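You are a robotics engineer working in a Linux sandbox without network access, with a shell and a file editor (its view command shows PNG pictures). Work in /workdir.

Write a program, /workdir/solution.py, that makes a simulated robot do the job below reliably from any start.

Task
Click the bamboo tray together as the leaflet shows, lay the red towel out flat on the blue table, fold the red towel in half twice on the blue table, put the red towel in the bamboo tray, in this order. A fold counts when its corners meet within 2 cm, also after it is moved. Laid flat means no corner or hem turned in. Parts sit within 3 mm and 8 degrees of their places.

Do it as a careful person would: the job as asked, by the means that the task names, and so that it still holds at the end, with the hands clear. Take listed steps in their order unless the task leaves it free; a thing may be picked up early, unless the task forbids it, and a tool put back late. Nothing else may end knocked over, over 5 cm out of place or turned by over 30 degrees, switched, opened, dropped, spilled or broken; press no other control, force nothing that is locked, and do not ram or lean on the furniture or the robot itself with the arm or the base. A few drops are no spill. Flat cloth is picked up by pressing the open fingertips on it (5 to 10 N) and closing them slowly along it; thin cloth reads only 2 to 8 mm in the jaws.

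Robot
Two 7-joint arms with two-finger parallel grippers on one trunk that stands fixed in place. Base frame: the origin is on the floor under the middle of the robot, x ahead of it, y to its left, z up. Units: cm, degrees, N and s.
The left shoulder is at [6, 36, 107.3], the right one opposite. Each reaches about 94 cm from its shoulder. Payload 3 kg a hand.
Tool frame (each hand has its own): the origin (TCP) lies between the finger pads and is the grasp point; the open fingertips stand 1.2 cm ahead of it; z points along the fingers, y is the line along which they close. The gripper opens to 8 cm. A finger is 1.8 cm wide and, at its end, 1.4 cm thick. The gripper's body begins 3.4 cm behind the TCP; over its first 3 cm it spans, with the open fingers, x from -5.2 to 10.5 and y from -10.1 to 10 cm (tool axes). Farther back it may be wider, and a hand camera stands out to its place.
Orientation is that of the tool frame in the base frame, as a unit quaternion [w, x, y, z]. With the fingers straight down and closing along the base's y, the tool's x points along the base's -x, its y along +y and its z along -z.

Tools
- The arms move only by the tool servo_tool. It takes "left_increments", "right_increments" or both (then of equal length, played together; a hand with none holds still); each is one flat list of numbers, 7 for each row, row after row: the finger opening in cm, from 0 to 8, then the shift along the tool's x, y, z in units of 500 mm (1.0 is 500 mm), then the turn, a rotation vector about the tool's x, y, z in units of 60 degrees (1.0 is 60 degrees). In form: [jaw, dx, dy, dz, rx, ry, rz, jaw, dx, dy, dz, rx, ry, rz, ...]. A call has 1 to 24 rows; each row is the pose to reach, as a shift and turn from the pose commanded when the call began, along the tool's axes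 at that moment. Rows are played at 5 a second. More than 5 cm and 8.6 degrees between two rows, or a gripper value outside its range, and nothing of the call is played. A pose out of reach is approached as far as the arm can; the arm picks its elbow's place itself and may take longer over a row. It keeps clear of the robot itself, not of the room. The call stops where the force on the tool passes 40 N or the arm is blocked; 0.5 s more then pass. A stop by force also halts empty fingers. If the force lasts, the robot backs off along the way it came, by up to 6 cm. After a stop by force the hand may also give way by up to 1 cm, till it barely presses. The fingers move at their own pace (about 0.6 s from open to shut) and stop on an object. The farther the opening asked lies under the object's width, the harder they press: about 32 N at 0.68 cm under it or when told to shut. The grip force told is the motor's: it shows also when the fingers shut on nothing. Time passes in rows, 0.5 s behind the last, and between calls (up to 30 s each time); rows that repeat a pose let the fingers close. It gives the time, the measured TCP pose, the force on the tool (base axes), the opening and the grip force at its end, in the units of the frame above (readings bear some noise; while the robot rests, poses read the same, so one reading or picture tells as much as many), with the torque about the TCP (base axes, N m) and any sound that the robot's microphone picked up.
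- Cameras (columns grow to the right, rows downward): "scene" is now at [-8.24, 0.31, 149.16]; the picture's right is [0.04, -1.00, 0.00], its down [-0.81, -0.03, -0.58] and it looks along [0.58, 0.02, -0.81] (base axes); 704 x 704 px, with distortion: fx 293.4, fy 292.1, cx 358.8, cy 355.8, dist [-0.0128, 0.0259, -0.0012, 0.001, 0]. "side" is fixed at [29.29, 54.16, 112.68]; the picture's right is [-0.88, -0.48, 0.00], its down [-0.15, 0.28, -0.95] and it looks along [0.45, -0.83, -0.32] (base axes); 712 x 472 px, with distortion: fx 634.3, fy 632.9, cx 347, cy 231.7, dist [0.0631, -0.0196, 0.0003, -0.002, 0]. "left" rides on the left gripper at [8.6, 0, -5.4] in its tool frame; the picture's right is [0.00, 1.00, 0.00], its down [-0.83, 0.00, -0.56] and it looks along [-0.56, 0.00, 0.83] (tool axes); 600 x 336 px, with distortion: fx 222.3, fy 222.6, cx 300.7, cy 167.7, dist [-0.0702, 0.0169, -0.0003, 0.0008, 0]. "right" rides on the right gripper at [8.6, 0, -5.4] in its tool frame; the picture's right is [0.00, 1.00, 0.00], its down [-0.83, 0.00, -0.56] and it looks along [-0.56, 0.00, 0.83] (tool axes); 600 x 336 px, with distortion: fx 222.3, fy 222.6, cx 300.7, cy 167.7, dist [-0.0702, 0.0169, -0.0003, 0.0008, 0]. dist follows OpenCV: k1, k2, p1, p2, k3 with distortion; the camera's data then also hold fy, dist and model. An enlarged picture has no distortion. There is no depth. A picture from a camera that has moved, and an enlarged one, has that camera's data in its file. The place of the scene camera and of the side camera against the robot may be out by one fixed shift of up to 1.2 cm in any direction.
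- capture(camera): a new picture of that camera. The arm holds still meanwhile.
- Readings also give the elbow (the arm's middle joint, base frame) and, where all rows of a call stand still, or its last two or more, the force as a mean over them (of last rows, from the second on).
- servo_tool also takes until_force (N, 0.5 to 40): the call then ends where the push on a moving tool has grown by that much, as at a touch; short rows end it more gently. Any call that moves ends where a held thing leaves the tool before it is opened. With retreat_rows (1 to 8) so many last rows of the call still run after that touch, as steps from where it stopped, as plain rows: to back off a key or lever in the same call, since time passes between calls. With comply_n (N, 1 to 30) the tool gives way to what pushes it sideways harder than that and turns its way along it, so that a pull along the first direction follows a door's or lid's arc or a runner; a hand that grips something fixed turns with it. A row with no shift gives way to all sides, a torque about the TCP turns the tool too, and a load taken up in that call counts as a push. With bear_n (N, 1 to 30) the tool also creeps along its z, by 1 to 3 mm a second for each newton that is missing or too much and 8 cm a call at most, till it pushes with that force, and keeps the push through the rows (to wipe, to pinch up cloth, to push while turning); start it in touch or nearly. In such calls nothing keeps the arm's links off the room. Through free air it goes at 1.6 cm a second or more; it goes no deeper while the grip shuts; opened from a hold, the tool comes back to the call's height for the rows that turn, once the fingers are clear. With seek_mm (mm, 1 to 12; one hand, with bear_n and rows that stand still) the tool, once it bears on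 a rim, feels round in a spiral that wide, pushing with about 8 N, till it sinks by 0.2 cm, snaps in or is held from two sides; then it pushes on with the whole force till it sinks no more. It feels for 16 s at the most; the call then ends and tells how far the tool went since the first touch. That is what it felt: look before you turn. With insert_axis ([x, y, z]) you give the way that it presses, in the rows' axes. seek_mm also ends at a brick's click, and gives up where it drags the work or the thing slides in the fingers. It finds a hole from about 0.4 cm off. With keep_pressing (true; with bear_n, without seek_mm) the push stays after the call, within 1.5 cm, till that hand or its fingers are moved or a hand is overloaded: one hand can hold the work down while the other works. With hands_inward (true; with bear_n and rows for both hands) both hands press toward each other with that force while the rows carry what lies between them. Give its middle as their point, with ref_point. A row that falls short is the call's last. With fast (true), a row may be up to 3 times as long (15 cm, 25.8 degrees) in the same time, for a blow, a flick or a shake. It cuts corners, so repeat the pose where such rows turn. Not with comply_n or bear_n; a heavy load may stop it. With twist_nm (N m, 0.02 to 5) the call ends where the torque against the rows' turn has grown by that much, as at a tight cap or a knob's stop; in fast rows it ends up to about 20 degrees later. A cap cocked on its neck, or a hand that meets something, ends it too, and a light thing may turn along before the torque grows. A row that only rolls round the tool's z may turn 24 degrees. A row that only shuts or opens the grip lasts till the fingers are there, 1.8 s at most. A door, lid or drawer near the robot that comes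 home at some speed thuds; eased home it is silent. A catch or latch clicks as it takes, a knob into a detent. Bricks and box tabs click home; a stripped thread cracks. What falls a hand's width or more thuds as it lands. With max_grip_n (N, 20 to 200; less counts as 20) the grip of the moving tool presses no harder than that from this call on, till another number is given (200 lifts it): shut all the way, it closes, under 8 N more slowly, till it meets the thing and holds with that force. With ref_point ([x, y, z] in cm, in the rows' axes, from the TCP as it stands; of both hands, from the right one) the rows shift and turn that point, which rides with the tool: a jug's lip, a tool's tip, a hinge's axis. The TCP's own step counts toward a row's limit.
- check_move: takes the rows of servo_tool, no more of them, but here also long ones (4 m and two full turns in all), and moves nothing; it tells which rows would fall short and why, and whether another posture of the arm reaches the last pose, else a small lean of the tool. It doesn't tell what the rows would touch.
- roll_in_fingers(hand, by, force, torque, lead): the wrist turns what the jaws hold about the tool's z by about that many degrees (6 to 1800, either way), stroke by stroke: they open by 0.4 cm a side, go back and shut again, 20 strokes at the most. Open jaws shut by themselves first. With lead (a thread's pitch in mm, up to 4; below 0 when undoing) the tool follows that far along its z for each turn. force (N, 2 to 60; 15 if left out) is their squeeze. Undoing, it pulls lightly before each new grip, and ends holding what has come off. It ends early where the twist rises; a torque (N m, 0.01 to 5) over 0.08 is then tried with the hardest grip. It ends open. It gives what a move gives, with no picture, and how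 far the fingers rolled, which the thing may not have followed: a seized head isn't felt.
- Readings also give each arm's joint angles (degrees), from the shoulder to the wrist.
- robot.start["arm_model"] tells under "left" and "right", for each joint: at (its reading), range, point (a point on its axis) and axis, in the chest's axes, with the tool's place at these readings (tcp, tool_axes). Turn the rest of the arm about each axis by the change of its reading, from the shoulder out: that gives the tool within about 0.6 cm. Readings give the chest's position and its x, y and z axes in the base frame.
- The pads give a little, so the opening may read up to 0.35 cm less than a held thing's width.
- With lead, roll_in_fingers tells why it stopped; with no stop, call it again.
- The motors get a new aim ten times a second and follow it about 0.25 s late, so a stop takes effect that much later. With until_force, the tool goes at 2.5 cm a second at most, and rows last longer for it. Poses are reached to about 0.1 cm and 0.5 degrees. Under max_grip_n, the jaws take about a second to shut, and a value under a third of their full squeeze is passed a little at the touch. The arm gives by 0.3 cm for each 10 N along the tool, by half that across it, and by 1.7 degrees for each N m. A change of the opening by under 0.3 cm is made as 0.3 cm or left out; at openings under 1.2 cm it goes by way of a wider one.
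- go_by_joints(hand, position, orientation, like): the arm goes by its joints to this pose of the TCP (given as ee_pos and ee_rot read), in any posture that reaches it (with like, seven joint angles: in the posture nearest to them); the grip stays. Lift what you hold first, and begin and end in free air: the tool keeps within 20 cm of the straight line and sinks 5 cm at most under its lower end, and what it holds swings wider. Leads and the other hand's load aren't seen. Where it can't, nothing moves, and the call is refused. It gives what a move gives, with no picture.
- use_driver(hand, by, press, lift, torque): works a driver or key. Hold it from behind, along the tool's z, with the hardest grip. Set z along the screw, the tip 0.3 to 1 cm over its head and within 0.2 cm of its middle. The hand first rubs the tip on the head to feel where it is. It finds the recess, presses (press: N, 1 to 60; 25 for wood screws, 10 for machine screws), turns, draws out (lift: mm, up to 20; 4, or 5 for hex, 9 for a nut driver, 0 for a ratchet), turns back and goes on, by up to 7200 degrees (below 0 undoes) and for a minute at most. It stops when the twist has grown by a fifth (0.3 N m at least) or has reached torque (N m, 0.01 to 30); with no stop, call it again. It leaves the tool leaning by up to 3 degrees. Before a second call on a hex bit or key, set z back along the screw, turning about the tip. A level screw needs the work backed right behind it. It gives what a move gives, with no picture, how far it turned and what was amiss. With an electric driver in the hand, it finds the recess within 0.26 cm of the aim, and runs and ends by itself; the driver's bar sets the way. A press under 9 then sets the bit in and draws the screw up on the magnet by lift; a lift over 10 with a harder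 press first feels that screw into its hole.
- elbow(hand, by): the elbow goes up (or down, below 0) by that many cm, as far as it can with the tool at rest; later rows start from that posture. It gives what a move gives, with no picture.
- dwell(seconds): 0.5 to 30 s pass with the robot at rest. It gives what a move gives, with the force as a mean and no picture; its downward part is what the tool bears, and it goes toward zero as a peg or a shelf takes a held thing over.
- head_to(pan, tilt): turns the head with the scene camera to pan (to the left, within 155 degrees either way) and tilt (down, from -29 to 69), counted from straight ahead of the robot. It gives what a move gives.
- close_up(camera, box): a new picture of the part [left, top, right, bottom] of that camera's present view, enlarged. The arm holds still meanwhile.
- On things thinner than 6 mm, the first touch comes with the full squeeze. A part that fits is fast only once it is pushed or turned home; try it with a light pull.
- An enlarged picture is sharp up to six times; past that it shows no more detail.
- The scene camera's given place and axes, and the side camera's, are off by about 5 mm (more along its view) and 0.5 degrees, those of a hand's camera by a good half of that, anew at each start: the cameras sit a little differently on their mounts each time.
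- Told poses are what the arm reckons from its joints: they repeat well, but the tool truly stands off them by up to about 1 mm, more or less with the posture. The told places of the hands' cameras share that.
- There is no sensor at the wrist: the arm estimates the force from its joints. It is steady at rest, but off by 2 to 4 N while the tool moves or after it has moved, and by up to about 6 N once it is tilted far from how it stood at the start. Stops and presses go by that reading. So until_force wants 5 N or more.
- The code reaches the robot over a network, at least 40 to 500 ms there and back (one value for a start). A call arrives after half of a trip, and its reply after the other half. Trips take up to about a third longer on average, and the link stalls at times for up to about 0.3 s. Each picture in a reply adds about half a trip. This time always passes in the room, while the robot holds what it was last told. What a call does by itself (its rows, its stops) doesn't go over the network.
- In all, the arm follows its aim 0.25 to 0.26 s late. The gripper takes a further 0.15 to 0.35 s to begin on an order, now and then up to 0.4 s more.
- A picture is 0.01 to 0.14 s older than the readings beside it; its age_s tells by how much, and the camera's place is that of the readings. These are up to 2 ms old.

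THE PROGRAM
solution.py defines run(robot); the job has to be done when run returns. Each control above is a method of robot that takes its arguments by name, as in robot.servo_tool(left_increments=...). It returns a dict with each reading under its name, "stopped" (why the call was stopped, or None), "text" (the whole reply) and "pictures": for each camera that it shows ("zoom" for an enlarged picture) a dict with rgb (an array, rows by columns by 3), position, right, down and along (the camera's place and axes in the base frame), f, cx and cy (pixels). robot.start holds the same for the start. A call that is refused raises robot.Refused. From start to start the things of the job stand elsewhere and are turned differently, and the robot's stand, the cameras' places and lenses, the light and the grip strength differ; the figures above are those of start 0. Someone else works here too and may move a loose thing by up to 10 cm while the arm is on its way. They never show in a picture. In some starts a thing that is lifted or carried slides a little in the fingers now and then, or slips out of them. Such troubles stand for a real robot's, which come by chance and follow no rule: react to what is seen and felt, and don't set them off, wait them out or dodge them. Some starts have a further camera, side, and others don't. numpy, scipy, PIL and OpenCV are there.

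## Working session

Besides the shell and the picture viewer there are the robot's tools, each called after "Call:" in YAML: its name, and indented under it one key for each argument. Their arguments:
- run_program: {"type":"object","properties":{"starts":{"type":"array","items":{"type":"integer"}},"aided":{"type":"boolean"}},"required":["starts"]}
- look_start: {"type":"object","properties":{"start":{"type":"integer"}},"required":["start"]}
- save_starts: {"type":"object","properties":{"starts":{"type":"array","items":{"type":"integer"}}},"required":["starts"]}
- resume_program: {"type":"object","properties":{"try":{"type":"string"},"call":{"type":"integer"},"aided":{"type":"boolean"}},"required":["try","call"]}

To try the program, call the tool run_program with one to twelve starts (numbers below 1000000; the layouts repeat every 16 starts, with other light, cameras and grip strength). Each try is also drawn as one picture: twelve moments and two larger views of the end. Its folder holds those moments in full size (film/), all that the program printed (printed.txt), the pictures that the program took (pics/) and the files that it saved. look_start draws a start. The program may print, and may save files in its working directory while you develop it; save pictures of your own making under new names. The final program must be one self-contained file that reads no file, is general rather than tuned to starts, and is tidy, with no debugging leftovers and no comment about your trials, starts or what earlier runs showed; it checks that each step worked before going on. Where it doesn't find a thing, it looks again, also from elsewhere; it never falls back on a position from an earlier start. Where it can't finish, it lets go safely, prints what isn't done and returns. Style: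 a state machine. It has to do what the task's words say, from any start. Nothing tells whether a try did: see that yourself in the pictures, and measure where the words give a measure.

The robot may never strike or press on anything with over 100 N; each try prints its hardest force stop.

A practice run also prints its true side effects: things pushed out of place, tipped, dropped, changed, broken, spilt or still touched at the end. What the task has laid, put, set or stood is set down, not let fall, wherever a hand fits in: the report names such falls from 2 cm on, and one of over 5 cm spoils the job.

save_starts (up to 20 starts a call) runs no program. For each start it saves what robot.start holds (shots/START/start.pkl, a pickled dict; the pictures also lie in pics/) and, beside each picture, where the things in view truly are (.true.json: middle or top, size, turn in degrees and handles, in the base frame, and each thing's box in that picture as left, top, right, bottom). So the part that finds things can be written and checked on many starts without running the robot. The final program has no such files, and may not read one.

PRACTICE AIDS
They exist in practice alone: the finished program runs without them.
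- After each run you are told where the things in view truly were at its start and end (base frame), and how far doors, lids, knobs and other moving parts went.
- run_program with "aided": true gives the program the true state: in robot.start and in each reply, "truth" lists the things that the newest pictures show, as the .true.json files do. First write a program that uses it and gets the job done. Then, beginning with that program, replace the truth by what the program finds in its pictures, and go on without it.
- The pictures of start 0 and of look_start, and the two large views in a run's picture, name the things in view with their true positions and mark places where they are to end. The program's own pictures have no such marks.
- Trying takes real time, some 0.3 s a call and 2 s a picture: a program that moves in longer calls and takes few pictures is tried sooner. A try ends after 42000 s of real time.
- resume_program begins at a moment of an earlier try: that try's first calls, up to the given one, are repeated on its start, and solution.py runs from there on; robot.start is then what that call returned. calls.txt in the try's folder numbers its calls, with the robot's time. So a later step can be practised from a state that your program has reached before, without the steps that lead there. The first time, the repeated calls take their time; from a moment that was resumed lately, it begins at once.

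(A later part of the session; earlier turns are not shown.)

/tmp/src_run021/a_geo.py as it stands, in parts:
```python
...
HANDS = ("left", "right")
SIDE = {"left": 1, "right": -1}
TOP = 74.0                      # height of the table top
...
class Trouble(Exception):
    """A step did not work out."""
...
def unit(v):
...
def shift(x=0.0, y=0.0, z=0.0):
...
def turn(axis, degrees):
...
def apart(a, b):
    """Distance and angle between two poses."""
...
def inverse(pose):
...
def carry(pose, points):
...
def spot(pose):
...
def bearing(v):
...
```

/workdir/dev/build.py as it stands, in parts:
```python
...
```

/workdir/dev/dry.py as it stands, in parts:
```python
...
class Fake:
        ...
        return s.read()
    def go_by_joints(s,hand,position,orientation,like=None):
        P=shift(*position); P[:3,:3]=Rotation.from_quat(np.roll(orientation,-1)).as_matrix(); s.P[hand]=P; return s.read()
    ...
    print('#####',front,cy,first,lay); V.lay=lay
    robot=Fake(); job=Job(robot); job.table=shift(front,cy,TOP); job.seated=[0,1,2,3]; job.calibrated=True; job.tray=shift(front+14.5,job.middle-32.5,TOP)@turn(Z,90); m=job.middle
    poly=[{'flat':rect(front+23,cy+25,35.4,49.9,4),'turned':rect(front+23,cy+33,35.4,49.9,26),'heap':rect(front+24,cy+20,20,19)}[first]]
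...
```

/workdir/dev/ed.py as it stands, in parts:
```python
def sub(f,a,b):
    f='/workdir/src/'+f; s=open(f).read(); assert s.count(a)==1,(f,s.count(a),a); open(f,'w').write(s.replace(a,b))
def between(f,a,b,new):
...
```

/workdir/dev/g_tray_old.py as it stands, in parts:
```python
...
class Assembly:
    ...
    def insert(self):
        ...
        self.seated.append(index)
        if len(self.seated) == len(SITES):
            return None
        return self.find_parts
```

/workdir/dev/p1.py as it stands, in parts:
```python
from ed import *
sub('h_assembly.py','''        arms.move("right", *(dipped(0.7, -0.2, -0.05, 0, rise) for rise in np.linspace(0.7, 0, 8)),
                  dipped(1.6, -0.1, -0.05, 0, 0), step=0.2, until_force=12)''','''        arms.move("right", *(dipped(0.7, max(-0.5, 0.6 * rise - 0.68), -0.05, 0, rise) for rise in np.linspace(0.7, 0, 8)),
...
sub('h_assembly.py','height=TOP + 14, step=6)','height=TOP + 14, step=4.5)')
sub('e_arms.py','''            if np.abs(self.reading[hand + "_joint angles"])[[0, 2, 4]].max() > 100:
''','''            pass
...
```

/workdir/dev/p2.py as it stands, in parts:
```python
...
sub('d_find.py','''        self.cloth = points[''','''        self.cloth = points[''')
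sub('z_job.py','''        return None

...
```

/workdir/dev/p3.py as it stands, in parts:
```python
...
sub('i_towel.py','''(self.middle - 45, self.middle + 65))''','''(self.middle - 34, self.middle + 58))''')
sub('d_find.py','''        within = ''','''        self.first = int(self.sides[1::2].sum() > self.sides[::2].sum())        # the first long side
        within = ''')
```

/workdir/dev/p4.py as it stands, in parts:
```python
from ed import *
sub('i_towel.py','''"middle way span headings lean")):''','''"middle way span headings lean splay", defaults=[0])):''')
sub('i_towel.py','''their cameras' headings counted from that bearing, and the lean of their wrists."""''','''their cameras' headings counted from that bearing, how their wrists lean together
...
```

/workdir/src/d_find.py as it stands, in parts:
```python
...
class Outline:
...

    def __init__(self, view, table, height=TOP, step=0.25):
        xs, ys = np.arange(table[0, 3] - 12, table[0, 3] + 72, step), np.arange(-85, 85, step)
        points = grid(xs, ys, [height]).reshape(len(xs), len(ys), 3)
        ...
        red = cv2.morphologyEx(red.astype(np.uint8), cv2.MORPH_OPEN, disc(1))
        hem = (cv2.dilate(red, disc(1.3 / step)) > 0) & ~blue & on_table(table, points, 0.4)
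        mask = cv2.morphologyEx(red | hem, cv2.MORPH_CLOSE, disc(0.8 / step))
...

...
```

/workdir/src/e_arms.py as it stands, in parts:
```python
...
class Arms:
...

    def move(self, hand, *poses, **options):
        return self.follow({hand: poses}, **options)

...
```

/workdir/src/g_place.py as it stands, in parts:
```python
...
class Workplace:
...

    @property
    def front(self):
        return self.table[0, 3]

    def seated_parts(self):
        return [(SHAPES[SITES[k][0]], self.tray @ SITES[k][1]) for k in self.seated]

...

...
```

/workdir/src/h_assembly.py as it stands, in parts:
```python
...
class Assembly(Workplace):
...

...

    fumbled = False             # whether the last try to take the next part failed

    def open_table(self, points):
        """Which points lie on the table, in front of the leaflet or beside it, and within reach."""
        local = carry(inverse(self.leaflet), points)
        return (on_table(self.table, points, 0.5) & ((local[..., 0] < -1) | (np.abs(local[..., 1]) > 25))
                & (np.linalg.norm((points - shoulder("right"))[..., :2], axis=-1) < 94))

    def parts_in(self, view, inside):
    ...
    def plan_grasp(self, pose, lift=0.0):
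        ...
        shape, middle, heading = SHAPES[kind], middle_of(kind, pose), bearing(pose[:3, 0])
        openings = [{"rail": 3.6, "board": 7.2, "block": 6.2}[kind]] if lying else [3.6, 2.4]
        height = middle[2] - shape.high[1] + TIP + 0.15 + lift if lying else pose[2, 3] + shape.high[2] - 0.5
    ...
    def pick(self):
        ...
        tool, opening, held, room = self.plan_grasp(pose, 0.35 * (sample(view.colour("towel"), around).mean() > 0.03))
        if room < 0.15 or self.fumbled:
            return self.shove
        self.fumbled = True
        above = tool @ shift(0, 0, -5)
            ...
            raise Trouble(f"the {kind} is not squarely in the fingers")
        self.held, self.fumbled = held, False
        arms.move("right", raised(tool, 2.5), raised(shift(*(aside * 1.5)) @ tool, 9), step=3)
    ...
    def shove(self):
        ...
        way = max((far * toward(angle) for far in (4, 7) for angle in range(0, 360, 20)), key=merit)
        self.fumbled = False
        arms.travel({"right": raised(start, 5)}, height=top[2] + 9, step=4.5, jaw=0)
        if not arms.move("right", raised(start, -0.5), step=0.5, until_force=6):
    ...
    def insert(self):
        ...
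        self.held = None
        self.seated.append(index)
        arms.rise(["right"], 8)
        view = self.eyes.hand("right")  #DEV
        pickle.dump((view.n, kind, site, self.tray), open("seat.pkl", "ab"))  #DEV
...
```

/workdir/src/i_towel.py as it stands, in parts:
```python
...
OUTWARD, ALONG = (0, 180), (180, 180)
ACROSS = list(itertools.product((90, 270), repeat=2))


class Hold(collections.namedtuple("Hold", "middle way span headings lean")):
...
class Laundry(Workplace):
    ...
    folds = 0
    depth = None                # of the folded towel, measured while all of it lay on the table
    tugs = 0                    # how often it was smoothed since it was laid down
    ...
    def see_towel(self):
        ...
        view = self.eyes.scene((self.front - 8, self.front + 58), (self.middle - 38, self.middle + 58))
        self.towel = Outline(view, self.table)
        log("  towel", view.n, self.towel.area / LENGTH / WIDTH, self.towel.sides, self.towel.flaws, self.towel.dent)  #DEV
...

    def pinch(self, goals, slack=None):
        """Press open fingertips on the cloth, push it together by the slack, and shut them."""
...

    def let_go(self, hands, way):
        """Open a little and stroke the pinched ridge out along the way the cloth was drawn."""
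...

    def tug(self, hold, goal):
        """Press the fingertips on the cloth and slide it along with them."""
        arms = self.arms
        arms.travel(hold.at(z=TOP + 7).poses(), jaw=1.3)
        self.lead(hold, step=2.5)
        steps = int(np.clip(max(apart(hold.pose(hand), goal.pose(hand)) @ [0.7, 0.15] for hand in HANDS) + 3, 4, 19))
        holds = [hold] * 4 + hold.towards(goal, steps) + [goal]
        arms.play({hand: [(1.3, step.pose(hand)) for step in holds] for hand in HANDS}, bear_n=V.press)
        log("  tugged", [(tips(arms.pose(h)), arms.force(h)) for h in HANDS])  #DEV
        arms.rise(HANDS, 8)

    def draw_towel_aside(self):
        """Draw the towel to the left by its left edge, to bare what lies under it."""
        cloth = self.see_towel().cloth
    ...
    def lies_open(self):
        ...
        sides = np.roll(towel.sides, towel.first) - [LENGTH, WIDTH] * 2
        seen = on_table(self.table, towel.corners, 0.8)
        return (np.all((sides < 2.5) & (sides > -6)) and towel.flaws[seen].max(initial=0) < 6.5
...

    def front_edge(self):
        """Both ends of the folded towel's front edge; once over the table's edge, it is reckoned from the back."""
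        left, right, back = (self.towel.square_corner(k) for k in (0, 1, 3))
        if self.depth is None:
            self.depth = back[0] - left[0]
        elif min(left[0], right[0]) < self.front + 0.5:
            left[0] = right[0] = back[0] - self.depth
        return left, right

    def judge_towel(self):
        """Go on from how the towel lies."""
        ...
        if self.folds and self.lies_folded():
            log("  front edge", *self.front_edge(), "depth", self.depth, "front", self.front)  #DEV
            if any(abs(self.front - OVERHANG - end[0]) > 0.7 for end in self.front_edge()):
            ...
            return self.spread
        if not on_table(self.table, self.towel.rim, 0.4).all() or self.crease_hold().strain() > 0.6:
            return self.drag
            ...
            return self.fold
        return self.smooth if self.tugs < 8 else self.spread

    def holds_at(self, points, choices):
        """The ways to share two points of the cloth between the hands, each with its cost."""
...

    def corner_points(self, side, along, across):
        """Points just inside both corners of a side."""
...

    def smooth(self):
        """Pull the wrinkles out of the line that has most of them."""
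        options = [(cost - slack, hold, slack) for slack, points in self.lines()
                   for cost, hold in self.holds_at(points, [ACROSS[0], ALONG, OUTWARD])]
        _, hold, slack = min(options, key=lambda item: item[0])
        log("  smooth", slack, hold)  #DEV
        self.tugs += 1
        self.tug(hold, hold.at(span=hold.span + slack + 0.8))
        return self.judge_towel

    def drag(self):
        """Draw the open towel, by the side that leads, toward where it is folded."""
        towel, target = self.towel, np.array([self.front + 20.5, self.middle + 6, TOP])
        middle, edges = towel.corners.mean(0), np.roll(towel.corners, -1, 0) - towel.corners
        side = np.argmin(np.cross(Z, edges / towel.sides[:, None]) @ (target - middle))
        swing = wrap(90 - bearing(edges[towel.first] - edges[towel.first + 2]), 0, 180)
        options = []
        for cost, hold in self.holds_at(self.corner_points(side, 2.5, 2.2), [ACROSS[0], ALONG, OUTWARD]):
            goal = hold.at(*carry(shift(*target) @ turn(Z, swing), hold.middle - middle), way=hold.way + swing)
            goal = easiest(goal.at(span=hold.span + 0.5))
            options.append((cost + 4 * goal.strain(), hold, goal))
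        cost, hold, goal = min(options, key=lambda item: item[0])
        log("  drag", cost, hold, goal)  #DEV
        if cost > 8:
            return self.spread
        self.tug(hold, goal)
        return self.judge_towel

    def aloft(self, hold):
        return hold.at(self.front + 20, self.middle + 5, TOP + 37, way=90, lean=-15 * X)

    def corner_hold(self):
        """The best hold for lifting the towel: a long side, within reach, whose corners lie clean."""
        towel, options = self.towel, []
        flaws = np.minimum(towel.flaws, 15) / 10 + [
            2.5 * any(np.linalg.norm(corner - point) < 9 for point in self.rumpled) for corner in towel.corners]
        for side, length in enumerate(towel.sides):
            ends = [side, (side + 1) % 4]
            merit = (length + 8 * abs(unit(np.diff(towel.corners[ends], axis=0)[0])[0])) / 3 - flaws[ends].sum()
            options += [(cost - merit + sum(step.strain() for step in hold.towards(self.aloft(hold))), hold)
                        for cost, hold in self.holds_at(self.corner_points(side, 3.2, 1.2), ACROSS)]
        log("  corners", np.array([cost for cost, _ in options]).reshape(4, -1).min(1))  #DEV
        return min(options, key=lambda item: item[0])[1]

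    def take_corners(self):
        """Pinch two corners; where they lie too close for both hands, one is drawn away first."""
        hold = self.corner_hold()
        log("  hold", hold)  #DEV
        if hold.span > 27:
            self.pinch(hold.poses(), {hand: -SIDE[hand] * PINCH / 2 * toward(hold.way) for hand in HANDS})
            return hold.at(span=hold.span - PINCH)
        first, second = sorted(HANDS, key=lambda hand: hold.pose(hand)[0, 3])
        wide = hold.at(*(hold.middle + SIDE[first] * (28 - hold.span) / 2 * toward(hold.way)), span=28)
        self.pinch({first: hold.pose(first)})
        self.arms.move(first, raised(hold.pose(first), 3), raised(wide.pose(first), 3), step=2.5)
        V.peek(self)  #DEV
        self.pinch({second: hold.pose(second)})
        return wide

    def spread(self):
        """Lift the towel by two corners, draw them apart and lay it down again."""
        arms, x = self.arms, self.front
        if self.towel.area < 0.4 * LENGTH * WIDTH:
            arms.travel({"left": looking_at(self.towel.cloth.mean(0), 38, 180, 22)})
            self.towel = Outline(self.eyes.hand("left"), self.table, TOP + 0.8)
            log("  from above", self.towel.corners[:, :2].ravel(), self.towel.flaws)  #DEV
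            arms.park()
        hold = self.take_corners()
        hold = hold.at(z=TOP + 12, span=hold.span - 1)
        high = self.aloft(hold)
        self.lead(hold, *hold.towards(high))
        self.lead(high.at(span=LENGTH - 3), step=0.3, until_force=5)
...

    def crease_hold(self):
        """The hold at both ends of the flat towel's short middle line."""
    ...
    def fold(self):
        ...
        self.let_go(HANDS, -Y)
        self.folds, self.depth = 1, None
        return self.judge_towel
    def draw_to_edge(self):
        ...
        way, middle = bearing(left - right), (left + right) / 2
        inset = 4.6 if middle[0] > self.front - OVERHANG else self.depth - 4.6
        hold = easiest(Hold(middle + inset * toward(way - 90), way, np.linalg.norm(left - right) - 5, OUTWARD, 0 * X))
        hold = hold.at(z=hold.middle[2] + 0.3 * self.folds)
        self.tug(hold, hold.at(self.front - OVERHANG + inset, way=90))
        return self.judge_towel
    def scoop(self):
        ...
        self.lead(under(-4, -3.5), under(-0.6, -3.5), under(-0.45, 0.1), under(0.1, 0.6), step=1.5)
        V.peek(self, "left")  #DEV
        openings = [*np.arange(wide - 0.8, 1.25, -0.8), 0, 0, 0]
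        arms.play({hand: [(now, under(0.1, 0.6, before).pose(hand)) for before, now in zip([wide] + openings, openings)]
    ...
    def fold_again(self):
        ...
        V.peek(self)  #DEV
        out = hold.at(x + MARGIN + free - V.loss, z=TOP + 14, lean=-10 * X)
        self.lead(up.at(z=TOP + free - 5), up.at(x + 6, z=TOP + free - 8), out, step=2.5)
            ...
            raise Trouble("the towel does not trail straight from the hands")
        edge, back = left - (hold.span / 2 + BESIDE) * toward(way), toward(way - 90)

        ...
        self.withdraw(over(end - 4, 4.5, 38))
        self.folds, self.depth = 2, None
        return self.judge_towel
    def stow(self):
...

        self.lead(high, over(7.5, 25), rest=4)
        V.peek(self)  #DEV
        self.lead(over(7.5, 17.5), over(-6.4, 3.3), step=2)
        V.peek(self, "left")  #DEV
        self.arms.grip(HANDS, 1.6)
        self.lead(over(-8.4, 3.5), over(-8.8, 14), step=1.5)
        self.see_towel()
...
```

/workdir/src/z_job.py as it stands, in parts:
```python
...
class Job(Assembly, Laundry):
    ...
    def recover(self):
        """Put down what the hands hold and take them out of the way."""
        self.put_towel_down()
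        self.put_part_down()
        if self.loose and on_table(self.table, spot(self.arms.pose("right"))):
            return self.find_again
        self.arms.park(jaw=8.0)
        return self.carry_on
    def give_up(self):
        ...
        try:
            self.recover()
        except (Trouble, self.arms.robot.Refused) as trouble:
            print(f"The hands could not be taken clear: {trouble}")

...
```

```bash
cd /workdir/dev && python3 - <<'E'
from ed import *
sub('z_job.py','''        self.put_towel_down()
        self.put_part_down()
        if self.loose and on_table(self.table, spot(self.arms.pose("right"))):
            return self.find_again
''','''        if len(self.seated) == len(SITES):
            self.put_towel_down()
        else:
            self.put_part_down()
            if self.loose and self.loose[0][0] == self.kind and self.arms.pose("right")[2, 3] < TOP + 30:
                return self.find_again
''')
sub('z_job.py','''            self.recover()
''','''            self.recover()
            self.arms.park()
''')
sub('h_assembly.py','''    fumbled = False             # whether the last try to take the next part failed

    def open_table(self, points):
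        """Which points lie on the table, in front of the leaflet or beside it, and within reach."""
        local = carry(inverse(self.leaflet), points)
        return (on_table(self.table, points, 0.5) & ((local[..., 0] < -1) | (np.abs(local[..., 1]) > 25))
                & (np.linalg.norm((points - shoulder("right"))[..., :2], axis=-1) < 94))
''','''    def open_table(self, points):
        """Which points lie on the bare table within the right hand's reach."""
        return self.bare(points, 1) & (np.linalg.norm((points - shoulder("right"))[..., :2], axis=-1) < 94)
''')
sub('h_assembly.py','''    @property
    def kind(self):''','''    fumbled = None              # where the next part lay when the fingers last failed to take it

    @property
    def kind(self):''')
sub('h_assembly.py','if room < 0.15 or self.fumbled:','if room < 0.15 or self.fumbled is not None and np.linalg.norm(middle_of(kind, pose) - self.fumbled) < 2:')
sub('h_assembly.py','self.fumbled = True','self.fumbled = middle_of(kind, pose)')
sub('h_assembly.py','self.held, self.fumbled = held, False','self.held, self.fumbled = held, None')
sub('h_assembly.py','        self.fumbled = False\n','        self.fumbled = None\n')
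sub('h_assembly.py','''        self.seated.append(index)
''','''        self.seated.append(index)
        self.loose = []
''')
sub('g_place.py','''    def seated_parts(self):''','''    def bare(self, points, margin):
        """Which points lie on the table, in front of the leaflet or beside it."""
        local = carry(inverse(self.leaflet), points)
        return on_table(self.table, points, margin) & ((local[..., 0] < -margin) | (np.abs(local[..., 1]) > 23 + margin))

    def seated_parts(self):''')
sub('d_find.py','''    def __init__(self, view, table, height=TOP, step=0.25):
        xs, ys = np.arange(table[0, 3] - 12, table[0, 3] + 72, step)''','''    def __init__(self, view, place, height=TOP, step=0.25):
        xs, ys = np.arange(place.front - 12, place.front + 72, step)''')
sub('d_find.py','& ~blue & on_table(table, points, 0.4)','& ~blue & place.bare(points, 0.4)')
sub('e_arms.py','''    def move(self, hand''','''    def can_follow(self, paths):
        """Whether the robot reckons that the hands get through their poses; nothing moves."""
        plan = {hand: [(self.jaw[hand], pose) for pose in poses] for hand, poses in paths.items()}
        try:
            text = self.robot.check_move(**self.increments(plan))["text"]
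            if "fall short" in text: log("    check", text[:330])  #DEV
            return "fall short" not in text
        except self.robot.Refused as refusal:
            log("    check refused", refusal)  #DEV
            return False

    def move(self, hand''')
f='i_towel.py'
s=open('/workdir/src/'+f).read().replace('Outline(view, self.table)','Outline(view, self)').replace('"left"), self.table, TOP + 0.8)','"left"), self, TOP + 0.8)'); open('/workdir/src/'+f,'w').write(s)
sub(f,'''ACROSS = list(itertools.product((90, 270), repeat=2))
''','''ACROSS = list(itertools.product((90, 270), repeat=2))
ANY_WAY = [ACROSS[0], ALONG, OUTWARD, (0, 0)]
''')
between(f,'    def pinch(','    def let_go','''    def come_down(self, goals):
        """Lower hands to the cloth, slowly enough to stop at anything in their way."""
        self.arms.follow({hand: [goal] for hand, goal in goals.items()}, step=1.5, until_force=18)
        if any(self.arms.pose(hand)[2, 3] > goal[2, 3] + 1 for hand, goal in goals.items()):
            raise Trouble("the fingers do not get down to the towel")

    def pinch(self, goals, slack=None):
        """Press open fingertips on the cloth, push it together by the slack, and shut them."""
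        arms = self.arms
        arms.travel({hand: raised(goal, 7) for hand, goal in goals.items()}, jaw=PINCH)
        waiting = dict(goals)
        for _ in range(3):
            self.come_down(waiting)
            pushed = {hand: shift(*(slack[hand] if slack else ())) @ arms.pose(hand) for hand in waiting}
            arms.play({hand: [(PINCH, arms.pose(hand))] * 3 + [(opening, pushed[hand]) for opening in (PINCH, 2.5, 0, 0)]
                       for hand in waiting}, bear_n=8)
            if max(map(arms.width, waiting)) > 0.7:
                log("  still open", [arms.width(h) for h in waiting])  #DEV
                arms.play({hand: [(0, arms.pose(hand))] * 4 for hand in waiting}, bear_n=8)
            log("  pinch", [(h, tips(arms.pose(h)), arms.width(h)) for h in waiting])  #DEV
            waiting = {hand: goal for hand, goal in waiting.items() if arms.width(hand) < 0.1}
            if not waiting:
                return
            arms.follow({hand: [raised(goal, 2)] * 5 for hand, goal in waiting.items()}, jaw=PINCH)
        raise Trouble("the towel does not come up in the fingers")

''')
between(f,'    def tug(','    def draw_towel_aside','''    def tug(self, hold, goal):
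        """Press the fingertips on the cloth and slide it along with them."""
        arms = self.arms
        arms.travel(hold.at(z=TOP + 6).poses(), jaw=1.3)
        self.come_down(hold.at(z=hold.middle[2] - 0.25).poses())
        steps = int(np.clip(max(apart(hold.pose(hand), goal.pose(hand)) @ [0.7, 0.15] for hand in HANDS) + 3, 4, 18))
        holds = [hold] * 5 + hold.towards(goal, steps) + [goal]
        arms.play({hand: [(1.3, raised(step.pose(hand), arms.pose(hand)[2, 3] - hold.pose(hand)[2, 3])) for step in holds]
                   for hand in HANDS}, bear_n=V.press)
        log("  tugged", [(tips(arms.pose(h)), arms.force(h)) for h in HANDS])  #DEV
        arms.rise(HANDS, 8)

''')
sub(f,'seen = on_table(self.table, towel.corners, 0.8)','seen = self.bare(towel.corners, 1.5)')
between(f,'    def front_edge','    def judge_towel','''    def front_edge(self):
        """Both ends of the folded towel's front edge; once over the table's edge, they are reckoned from the back."""
        front, back = (np.array([self.towel.square_corner(k) for k in corners]) for corners in ((0, 1), (3, 2)))
        if self.depths is None:
            self.depths = back[:, 0] - front[:, 0]
        elif front[:, 0].min() < self.front + 0.5:
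            front[:, 0] = back[:, 0] - self.depths
        return front

''')
sub(f,'    depth = None                # of the folded towel, measured','    depths = None               # of the folded towel\'s sides, measured')
sub(f,'"depth", self.depth,','"depth", self.depths,')
sub(f,'self.folds, self.depth = 1, None','self.folds, self.depths = 1, None')
sub(f,'self.folds, self.depth = 2, None','self.folds, self.depths = 2, None')
sub(f,'else self.depth - 4.6','else self.depths.mean() - 4.6')
sub(f,'''        hold = hold.at(z=hold.middle[2] + 0.3 * self.folds)
''','')
sub(f,'''        if not on_table(self.table, self.towel.rim, 0.4).all() or self.crease_hold().strain() > 0.6:''','''        if not self.bare(self.towel.rim, 0.6).all() or self.effort(self.crease_hold()) > 2.5:''')
sub(f,'self.smooth if self.tugs < 8','self.smooth if self.tugs < 5')
between(f,'    def holds_at','    def corner_points','''    def effort(self, hold):
        """Zero for a hold that the arms reach with ease and with room round the hands."""
        room = min(gap(hand_shape(PINCH), pose, self.obstacles()) for pose in hold.poses().values())
        return 4 * hold.strain() + 4 * max(0, 1.5 - room) + (abs(hold.way - 90) / 105) ** 6

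    def holds_at(self, points, choices):
        """The ways to share two points of the cloth between the hands, each with its cost."""
        usable = self.towel.cloth[self.bare(self.towel.cloth, 3)]
        if not len(usable):
            raise Trouble("the towel does not lie on the table")
        near = [point if self.bare(point, 1.5) else usable[np.linalg.norm(usable - point, axis=1).argmin()]
                for point in points]
        for (left, right), headings in itertools.product((near, near[::-1]), choices):
            hold = easiest(Hold((left + right) / 2, wrap(bearing(left - right), 90), np.linalg.norm(left - right),
                                headings, 0 * X))
            turned = sum(abs(wrap(hold.way + heading - 180)) for heading in headings) / 360
            yield self.effort(hold) + turned + np.linalg.norm(np.subtract(near, points)) / 2, hold

    def cheapest(self, options):
        """Of options (cost, holds in turn, ...), the cheapest whose holds the arms can reach; None if none is."""
        for option in sorted(options, key=lambda item: item[0])[:8]:
            cost, holds = option[:2]
            paths = {hand: self.arms.route(hand, raised(holds[0].pose(hand), 7), TOP + 16) + [hold.pose(hand) for hold in holds]
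                     for hand in HANDS}
            log("   option", cost, holds[0])  #DEV
            if self.arms.can_follow(paths):
                return option

''')
between(f,'    def smooth(','    def aloft','''    def smooth(self):
        """Pull the wrinkles out of the line that has most of them."""
        option = self.cheapest([(cost - 2 * slack, [hold, hold.at(span=hold.span + slack + 0.8)])
                                for slack, points in self.lines() if slack > 0.4
                                for cost, hold in self.holds_at(points, ANY_WAY)])
        if option is None:
            return self.spread
        self.tugs += 1
        self.tug(*option[1])
        return self.judge_towel

    def drag(self):
        """Draw the open towel, by the side that leads, toward where it is folded."""
        towel, target = self.towel, np.array([self.front + 20.5, self.middle + 6, TOP])
        middle, edges = towel.corners.mean(0), np.roll(towel.corners, -1, 0) - towel.corners
        side = np.argmin(np.cross(Z, edges / towel.sides[:, None]) @ (target - middle))
        swing = wrap(90 - bearing(edges[towel.first] - edges[towel.first + 2]), 0, 180)
        options = []
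        for cost, hold in self.holds_at(self.corner_points(side, 2.5, 2.2), ANY_WAY):
            goal = hold.at(*carry(shift(*target) @ turn(Z, swing), hold.middle - middle), way=hold.way + swing)
            goal = easiest(goal.at(span=hold.span + 0.5))
            options.append((cost + self.effort(goal), [hold, goal]))
        option = self.cheapest(options)
        if option is None:
            return self.spread
        self.tug(*option[1])
        return self.judge_towel

''')
between(f,'    def corner_hold','    def crease_hold','''    def corner_hold(self):
        """The best hold for lifting the towel: a long side, within reach, whose corners lie clean."""
        towel, options = self.towel, []
        flaws = np.minimum(towel.flaws, 15) / 10 + [
            2.5 * any(np.linalg.norm(corner - point) < 9 for point in self.rumpled) for corner in towel.corners]
        for side, length in enumerate(towel.sides):
            ends = [side, (side + 1) % 4]
            merit = (length + 8 * abs(unit(np.diff(towel.corners[ends], axis=0)[0])[0])) / 3 - flaws[ends].sum()
            for cost, hold in self.holds_at(self.corner_points(side, 3.2, 1.2), ACROSS):
                wide = hold.at(span=max(hold.span, 28))
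                holds = [wide, *wide.at(z=TOP + 12).towards(self.aloft(wide))]
                options.append((cost - merit + sum(step.strain() for step in holds), holds, hold))
        return (self.cheapest(options) or min(options, key=lambda item: item[0]))[2]

    def take_corners(self, hold):
        """Pinch two corners; where they lie too close for both hands, one is drawn away first."""
        if hold.span > 27:
            self.pinch(hold.poses(), {hand: -SIDE[hand] * PINCH / 2 * toward(hold.way) for hand in HANDS})
            return hold.at(span=hold.span - PINCH)
        first, second = sorted(HANDS, key=lambda hand: hold.pose(hand)[0, 3])
        wide = hold.at(*(hold.middle + SIDE[first] * (28 - hold.span) / 2 * toward(hold.way)), span=28)
        self.pinch({first: hold.pose(first)})
        self.arms.move(first, raised(hold.pose(first), 3), raised(wide.pose(first), 3), step=2.5)
        self.pinch({second: hold.pose(second)})
        return wide

    def spread(self):
        """Lift the towel by two corners, draw them apart, and lay it down with the held edge leading."""
        arms, x = self.arms, self.front
        if self.towel.area < 0.4 * LENGTH * WIDTH:
            arms.travel({"left": looking_at(self.towel.cloth.mean(0), 38, 180, 22)})
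            self.towel = Outline(self.eyes.hand("left"), self, TOP + 0.8)
            log("  from above", self.towel.corners[:, :2].ravel(), self.towel.flaws)  #DEV
            arms.park()
        hold = self.corner_hold()
        facing_robot = (hold.middle - self.towel.cloth.mean(0)) @ toward(hold.way + 90) > 0
        log("  hold", hold, "AB"[int(not facing_robot)])  #DEV
        hold = self.take_corners(hold)
        hold = hold.at(z=TOP + 12, span=hold.span - 1)
        high = self.aloft(hold)
        self.lead(hold, *hold.towards(high))
        self.lead(high.at(span=LENGTH - 3), step=0.3, until_force=5)
        high = high.at(span=np.linalg.norm(tips(arms.pose("left")) - tips(arms.pose("right"))) - V.ease)
        log("  stretched", high.span, arms.width("left"), arms.width("right"), arms.force("left"), arms.force("right"))  #DEV
        if facing_robot:
            far = high.at(x + 42, z=TOP + 35, lean=-42 * X)
            low = high.at(x + 5, z=LOW + 0.6, lean=0 * X)
            self.lead(high, far.at(z=TOP + 37), far, rest=4)
            self.lead(*far.towards(low), step=2.5)
        else:
            near = high.at(x - 5, lean=0 * X)
            low = high.at(x + 36.5, z=LOW + 0.9, lean=-18 * X)
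            self.lead(high, near, rest=4)
            self.lead(near.at(z=TOP + 26), near.at(x + 8, z=TOP + 20), low.at(x + 30, z=TOP + 8), low, step=2.5)
        low = low.at(z=low.middle[2] - 0.6)
        self.lead(low)
        V.peek(self, "left")  #DEV
        self.rumpled, self.tugs = [tips(pose) for pose in low.poses().values()], 0
        arms.grip(HANDS, 3.0)
        self.lead(low.at(span=low.span + 8), low.at(span=low.span + 8, z=TOP + 12), step=1.5)
        return self.judge_towel

''')
sub(f,'edge, back = left - (hold.span / 2 + BESIDE) * toward(way)','edge, back = left - (hold.span / 2 + BESIDE - 0.45) * toward(way)')
sub(f,'over(7.5, 25), rest=4)','over(8.5, 25), rest=4)')
sub(f,'over(7.5, 17.5), over(-6.4, 3.3)','over(8.5, 17.5), over(-5.2, 3.3)')
sub(f,'over(-8.4, 3.5), over(-8.8, 14)','over(-7.6, 3.6), over(-8.2, 14)')
sub(f,'''        V.peek(self)  #DEV
        out = hold''','''        out = hold''')
sub(f,'''        V.peek(self, "left")  #DEV
        openings =''','''        openings =''')
sub(f,'''        V.peek(self)  #DEV
        self.lead(over(8.5''','''        self.lead(over(8.5''')
E
sed -i 's/press=6; ease=0.5; like=True; loss=7.2; back=0.5; lay=.A.;/press=10; ease=0.5; like=True; loss=7.2; back=1.6;/' devtools.py
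python3 - <<'E'
s=open('/workdir/dev/dry.py').read()
s=s.replace("    def go_by_joints","    def check_move(s,**k): return {'text':'every row is in reach'}\n    def go_by_joints").replace("job.calibrated=True;","job.calibrated=True; job.leaflet=shift(front+44,cy,TOP);").replace("job.tray=shift(front+14.5,job.middle-32.5,TOP)","job.tray=shift(front+14.5,job.middle-50,TOP)")
open('/workdir/dev/dry.py','w').write(s)
E
cd .. && time python3 dev/dry.py | grep -v "BODY fold\|seen\|pinch\|posture\|clamped\|tugged" | cut -c1-200 | head -90
```

```text
##### 45.3 -15 flat A
  towel 0 1.01 [49.62 35.34 49.62 35.34] [2.12 2.12 3.   3.  ] 0.19
== drag 0
   option 35.82 Hold([66.83 32.56 75.02] way 4 span 30.3 (180, 180) lean [-20.95  -1.49])
  towel 0 1.00 [49.75 35.25 49.75 35.25] [3. 3. 3. 3.] -0.00
  slack [0.15 0.15 0.15 0.15 0.15 0.15] 0
== fold 15
  crease Hold([65.42 17.12 74.95] way 0 span 30.2 (180, 180) lean [-19.  -0.]) bow 0.00
  towel 0 0.50 [25.02 35.27 24.77 35.26] [4.   3.06 3.88 1.94] 0.19
  front edge [47.67 24.   74.  ] [48.3  -0.86 74.  ] depth [35.37 35.37] front 45.30
== draw_to_edge 40
  towel 0 0.50 [24.75 35.   24.75 35.  ] [1.31 1.31 3.   3.  ] -0.00
  front edge [43.42 24.5  74.  ] [43.42 -0.25 74.  ] depth [35.37 35.37] front 45.30
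== fold_again 52
  out 0 1.98 [74.12 22.2  88.  ] tail [48.3 24.5 74. ] [48.3  -0.25 74.  ]
  towel 0 0.25 [24.75 17.5  24.75 17.5 ] [3. 3. 3. 3.] -0.00
  front edge [48.05 24.5  74.  ] [48.05 -0.25 74.  ] depth [17.5 17.5] front 45.30
== draw_to_edge 87
  towel 0 0.25 [24.25 17.5  24.75 17.5 ] [1.31 1.31 3.   3.  ] -0.00
  front edge [43.55 24.5  74.  ] [43.55 -0.25 74.  ] depth [17.5 17.5] front 45.30
== stow 100
  tray [ 59.8  -37.93  74.  ] 90.00 goal [ 59.8  -20.38  74.  ] False
  towel 0 0.25 [24.25 17.5  24.75 17.5 ] [1.31 1.31 3.   3.  ] -0.00
  front edge [43.55 24.5  74.  ] [43.55 -0.25 74.  ] depth [17.5 17.5] front 45.30
== stow 100
  tray [ 59.8  -20.38  74.  ] 90.00 goal [ 59.8  -20.38  74.  ] True
  towel 0 0.25 [24.25 17.5  24.75 17.5 ] [1.31 1.31 3.   3.  ] -0.00
FINAL 0 [ 59.8  -20.38  74.  ]
129 {('drag', 'right'): (np.float64(7.5), array([50., 41., 76.]), -60), ('judge_towel', 'right'): (np.float64(7.1), array([50., 41., 96.]), -60), ('fold', 'left'): (np.float64(1.2), array([80., -4., 7
##### 30.3 -5 turned A
  towel 0 1.00 [49.64 35.11 49.53 35.33] [3.19 2.38 2.38 3.  ] 0.17
== drag 0
   option 15.36 Hold([60.44  7.66 75.02] way 212 span 25.0 (0, 0) lean [-17.84 -11.07])
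  towel 0 1.00 [49.75 35.25 49.75 35.25] [3. 3. 3. 3.] -0.00
  slack [0.15 0.15 0.15 0.15 0.15 0.15] 0
== fold 16
  crease Hold([50.42  6.12 74.95] way 0 span 30.2 (180, 180) lean [-19.  -0.]) bow 0.00
  towel 0 0.51 [25.02 35.27 25.02 35.27] [3.88 3.06 3.88 3.06] 0.19
  front edge [32.68 13.03 74.  ] [ 33.3  -11.86  74.  ] depth [35.37 35.37] front 30.30
== draw_to_edge 40
  towel 0 0.50 [24.75 35.   24.75 35.  ] [1.25 1.25 3.   3.  ] -0.00
  front edge [28.43 13.5  74.  ] [ 28.43 -11.25  74.  ] depth [35.37 35.37] front 30.30
== fold_again 52
  out 0 1.97 [59.12 11.2  88.  ] tail [33.3 13.5 74. ] [ 33.3  -11.25  74.  ]
  towel 0 0.25 [24.75 17.5  24.75 17.5 ] [3. 3. 3. 3.] -0.00
  front edge [33.05 13.5  74.  ] [ 33.05 -11.25  74.  ] depth [17.5 17.5] front 30.30
== draw_to_edge 86
  towel 0 0.25 [24.25 17.5  24.75 17.5 ] [1.25 1.25 3.   3.  ] -0.00
  front edge [28.55 13.5  74.  ] [ 28.55 -11.25  74.  ] depth [17.5 17.5] front 30.30
== stow 98
  tray [ 44.8  -48.88  74.  ] 90.00 goal [ 44.8  -31.38  74.  ] False
  towel 0 0.25 [24.25 17.5  24.75 17.5 ] [1.25 1.25 3.   3.  ] -0.00
  front edge [28.55 13.5  74.  ] [ 28.55 -11.25  74.  ] depth [17.5 17.5] front 30.30
== stow 98
  tray [ 44.8  -31.38  74.  ] 90.00 goal [ 44.8  -31.38  74.  ] True
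  towel 0 0.25 [24.25 17.5  24.75 17.5 ] [1.25 1.25 3.   3.  ] -0.00
FINAL 0 [ 44.8  -31.38  74.  ]
128 {('drag', 'right'): (np.float64(0.4), array([71., 14., 76.]), -6), ('fold_again', 'left'): (np.float64(0.9), array([28., 11., 87.]), 41), ('stow', 'left'): (np.float64(0.9), array([28., 11., 87.])
##### 40.3 5 heap A
  towel 0 0.22 [19. 20. 19. 20.] [3. 3. 3. 3.] -0.00
== spread 0
  from above [54.3 34.5 54.3 15.5 74.3 15.5 74.3 34.5] [3. 3. 3. 3.]
   option -7.05 Hold([64.3  16.7  74.82] way 0 span 28.0 (90, 270) lean [-0. -8.])
  hold Hold([64.3  16.7  74.82] way 0 span 13.6 (90, 270) lean [-0. -8.]) BTraceback (most recent call last):
  File "/workdir/dev/dry.py", line 57, in <module>
    state=state()
  File "<string>", line 1612, in spread
  File "<string>", line 1596, in take_corners
  File "<string>", line 1398, in pinch
  File "<string>", line 1390, in come_down
Trouble: the fingers do not get down to the towel

real	0m11.493s
user	0m10.868s
sys	0m0.285s
```

```bash
cd /workdir && wc -l src/*.py dev/dry.py dev/x1.py dev/devtools.py dev/build.py && cat dev/dry.py && cat dev/x1.py && cat dev/devtools.py
```

```text
    94 src/a_geo.py
   108 src/b_shapes.py
   214 src/c_view.py
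   147 src/d_find.py
   187 src/e_arms.py
    39 src/f_eyes.py
   141 src/g_place.py
   377 src/h_assembly.py
   462 src/i_towel.py
    61 src/z_job.py
    63 dev/dry.py
     6 dev/x1.py
    50 dev/devtools.py
     6 dev/build.py
  1955 total
"""dry run of the towel states with an ideal robot and drawn outlines"""
import sys,os,subprocess
subprocess.run(['python3','/workdir/dev/build.py','x1.py']); os.chdir('/tmp')
exec(open('/workdir/solution.py').read())
QUIET=len(sys.argv)>1
def log(*a):
    if not QUIET: print(*['%.2f'%x if isinstance(x,(float,np.floating)) else x for x in a])
def note(*a): pass
V.peeks=False
class Fake:
    class Refused(Exception): pass
    def __init__(s):
        s.P={h:hand_at((35,50*SIDE[h],108),180) for h in HANDS}; s.w={h:8 for h in HANDS}; s.t=0; s.start=s.read(); s.worst={}
    def read(s):
        r={'t':s.t,'stopped':None,'text':'','pictures':{}}
        for h in HANDS:
            r.update({h+'_ee_pos':spot(s.P[h]),h+'_ee_rot':np.roll(Rotation.from_matrix(s.P[h][:3,:3]).as_quat(),1),h+'_gripper_width':s.w[h] or .25,h+'_wrist_force':[0,0,0],h+'_elbow':[0,35*SIDE[h],130],h+'_joint angles':np.array([27,-42,0,155,0,67,26])*[SIDE[h],1,1,1,1,1,SIDE[h]]})
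        return r
    def servo_tool(s,**k):
        for h in HANDS:
            if h+'_increments' not in k: continue
            rows=np.reshape(k[h+'_increments'],(-1,7)); assert len(rows)<=24; P0=prev=s.P[h]
            for row in rows:
                P=P0@motion(row[1:]*np.repeat([50,60],3)); assert np.all(apart(prev,P)<np.array([5,8.6])*(3 if k.get('fast') else 1)),apart(prev,P); prev=P
                st=strain(h,P); low=carry(P,hand_shape(row[0]).prisms[0].corners)
                key=(STATE[0],h)
                if st>s.worst.get(key,(.3,))[0]: s.worst[key]=(round(st,1),spot(P).round(),round(winding(h,P)))
                g=gap(HAND,P,[(TOPBOX,shift(job.front,0,TOP))]) if P[2,3]<TOP+10 else 9
                if g<.5: print('   BODY',STATE[0],h,round(g,1),spot(P))
            s.P[h]=P; s.w[h]=rows[-1,0]
        s.t+=len(rows)*.2+.9
        if 'until_force' in k and STATE[0]=='spread':
            m=(spot(s.P['left'])+spot(s.P['right']))/2
            for h in HANDS: s.P[h]=placed(s.P[h],m+SIDE[h]*20*Y)
        return s.read()
    def check_move(s,**k): return {'text':'every row is in reach'}
    def go_by_joints(s,hand,position,orientation,like=None):
        P=shift(*position); P[:3,:3]=Rotation.from_quat(np.roll(orientation,-1)).as_matrix(); s.P[hand]=P; return s.read()
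HAND=Shape([box((-5.2,10.5),(-10.1,10.1),(-6.4,-3.4))],pitch=1); TOPBOX=Shape([box((0,70),(-60,60),(-2,0))],pitch=6)
class FV:
    n=0; truth=[]
    def __init__(s,poly): s.m=cv2.fillPoly(np.zeros((1200,1600),np.float32),[np.rint(s.project(np.array(poly))).astype(np.int32)],1)
    def project(s,p): return np.stack([800-p[...,1]*8,1100-p[...,0]*8],-1)
    def colour(s,n): return s.m if n=='towel' else 1-s.m
def rect(x,y,dx,dy,yaw=0): return carry(shift(x,y,TOP)@turn(Z,yaw),[(-dx/2,dy/2,0),(-dx/2,-dy/2,0),(dx/2,-dy/2,0),(dx/2,dy/2,0)])
STATE=['']
for front,cy,first,lay in ((45.3,-15,'flat','A'),(30.3,-5,'turned','A'),(40.3,5,'heap','A'),(40.3,-15,'heap','B'),(35.3,0,'heap','B'),(45.3,-5,'heap','B'),(45.3,-5,'turned','B')):
    print('#####',front,cy,first,lay); V.lay=lay
    robot=Fake(); job=Job(robot); job.table=shift(front,cy,TOP); job.seated=[0,1,2,3]; job.calibrated=True; job.leaflet=shift(front+44,cy,TOP); job.tray=shift(front+14.5,job.middle-50,TOP)@turn(Z,90); m=job.middle
    poly=[{'flat':rect(front+23,cy+25,35.4,49.9,4),'turned':rect(front+23,cy+33,35.4,49.9,26),'heap':rect(front+24,cy+20,20,19)}[first]]
    job.eyes.scene=lambda x,y: FV(poly[0]); job.eyes.hand=lambda h: FV(poly[0]); job.follow_tray=lambda: None; job.slide_tray=lambda g: setattr(job,'tray',g)
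    state=job.judge_towel; n=0
    while state and n<30:
        STATE[0]=name=state.__name__; n+=1
        if name!='judge_towel': print('==',name,round(robot.t))
        if name=='fold_again': poly[0]=rect(front+18,m,30,25)
        state=state()
        if name=='spread': poly[0]=rect(front+20,m+5,34,49.9)
        if name in('smooth','drag'): poly[0]=rect(front+20,m+5,35.4,49.9)
        if name=='fold': poly[0]=rect(front+20.3,m,35.4,25,2)
        if name=='fold_again': poly[0]=rect(front+11.5,m,17.7,25)
        if name=='draw_to_edge': poly[0]=rect(front-1.9+17.7/job.folds,m,35.4/job.folds,25)
    print(round(robot.t),robot.worst)
def run(robot):
    import time
    t=time.time()
    try: Job(robot).work()
    except Exception as e: log(traceback.format_exc()[-700:])
    log('END real',time.time()-t,'cpu',time.process_time())
import builtins, pickle, os, traceback
np.set_printoptions(precision=2,suppress=True,linewidth=220)
LOGT=[0]
def log(*a):
    with open('log.txt','a') as f: builtins.print('%6.1f'%LOGT[0],*['%.2f'%x if isinstance(x,(float,np.floating)) else x for x in a],file=f)
def extra(r): return [l[:110] for l in r['text'].split('\n') if l and not l.startswith(('stops so far','left_','right_','t:','chest','head','left j','right j','truth'))]
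def note(arms,plan,options):
    r=arms.reading; LOGT[0]=r['t']; e=extra(r)
    bad=[(h,apart(arms.pose(h),rows[-1][1])) for h,rows in plan.items() if np.any(apart(arms.pose(h),rows[-1][1])>[.8,3])]
    expected=isinstance(options,dict) and ('until_force' in options or 'seek_mm' in options or 'bear_n' in options)
    if expected: e=[l for l in e if 'heard' in l or 'short' in l or 'left the' in l]; bad=[]
    if e or bad or options=='joints':
        log('     !',options,e,bad,[(h,r[h+'_ee_pos'],np.round(r[h+'_joint angles']).astype(int).tolist()) for h in (plan or HANDS)] if bad or options=='joints' else '')
TRUTH={}; NPIC=[0]
def keep(eyes,camera,view,r):
    LOGT[0]=eyes.arms.reading['t']; NPIC[0]+=1
    z=dict(r['pictures']['zoom']); z['rgb']=cv2.imencode('.jpg',z['rgb'],[1,95])[1]
    view.n=NPIC[0]; view.truth=r.get('truth',[])
    with open('views.pkl','ab') as f: pickle.dump(dict(n=NPIC[0],t=LOGT[0],camera=camera,pic=z,error=eyes.error[camera],tint=view.tint,truth=view.truth,pose={h:eyes.arms.pose(h) for h in HANDS},width={h:eyes.arms.width(h) for h in HANDS}),f)
DEVNAMES={'board':'back board','block':'name block','rail':'black side rail','tray':'bamboo tray'}
def versus(view,kind,pose):
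    sh=TRAY if kind=='tray' else SHAPES[kind]; c=carry(pose,(sh.low+sh.high)/2+[0,0,.38*(kind=='tray')])
    ts=[t for t in view.truth if t['name']==DEVNAMES[kind] and 'centre' in t]
    if not ts: return ''
    t=min(ts,key=lambda t:np.linalg.norm(t['centre']-c))
    return 'err %s yaw %.1f tilt %s/%.1f'%(pose[:3,:3].T@(c-t['centre']),wrap(bearing(pose[:,0])-t['yaw']-90*(kind in('rail','tray')),0,180),t['tilt'],np.degrees(np.arccos(np.clip(pose[2,2],-1,1))))
def true_towel(view):
    for t in view.truth:
        if t['name']=='red towel':
            C=np.array(t['own_corners']); g=[round(float(np.linalg.norm(C[i]-C[j])),1) for i in range(4) for j in range(i)]
            return C.ravel().round(1).tolist(),t['top_z'],t['lies_open'],*(['GAPS',g] if min(g)<5 else [])
    return ()
class V:
    press=10; ease=0.5; like=True; loss=7.2; back=1.6; peeks=True
    @staticmethod
    def peek(job,hand=None):
        if not V.peeks: return
        if hand: view=job.eyes.take(hand,(170,110,430,336))
        else: view=job.eyes.take('scene',(130,80,570,520))
        log('   peek',view.n,[tips(job.arms.pose(h)) for h in HANDS],*true_towel(view))
    @staticmethod
    def finish(job):
        x,y,_=spot(job.tray); view=job.eyes.scene((x-22,x+22),(y-22,y+22)); log('FINAL',view.n,spot(job.tray),*true_towel(view))
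    t0=None; cap=420
    @staticmethod
    def begin(job):
        if V.t0 is None: V.t0=LOGT[0]; log('CLOTH begins')
    @staticmethod
    def over(job):
        if V.t0 is not None and LOGT[0]>V.t0+V.cap: log('CAPPED'); return True
```

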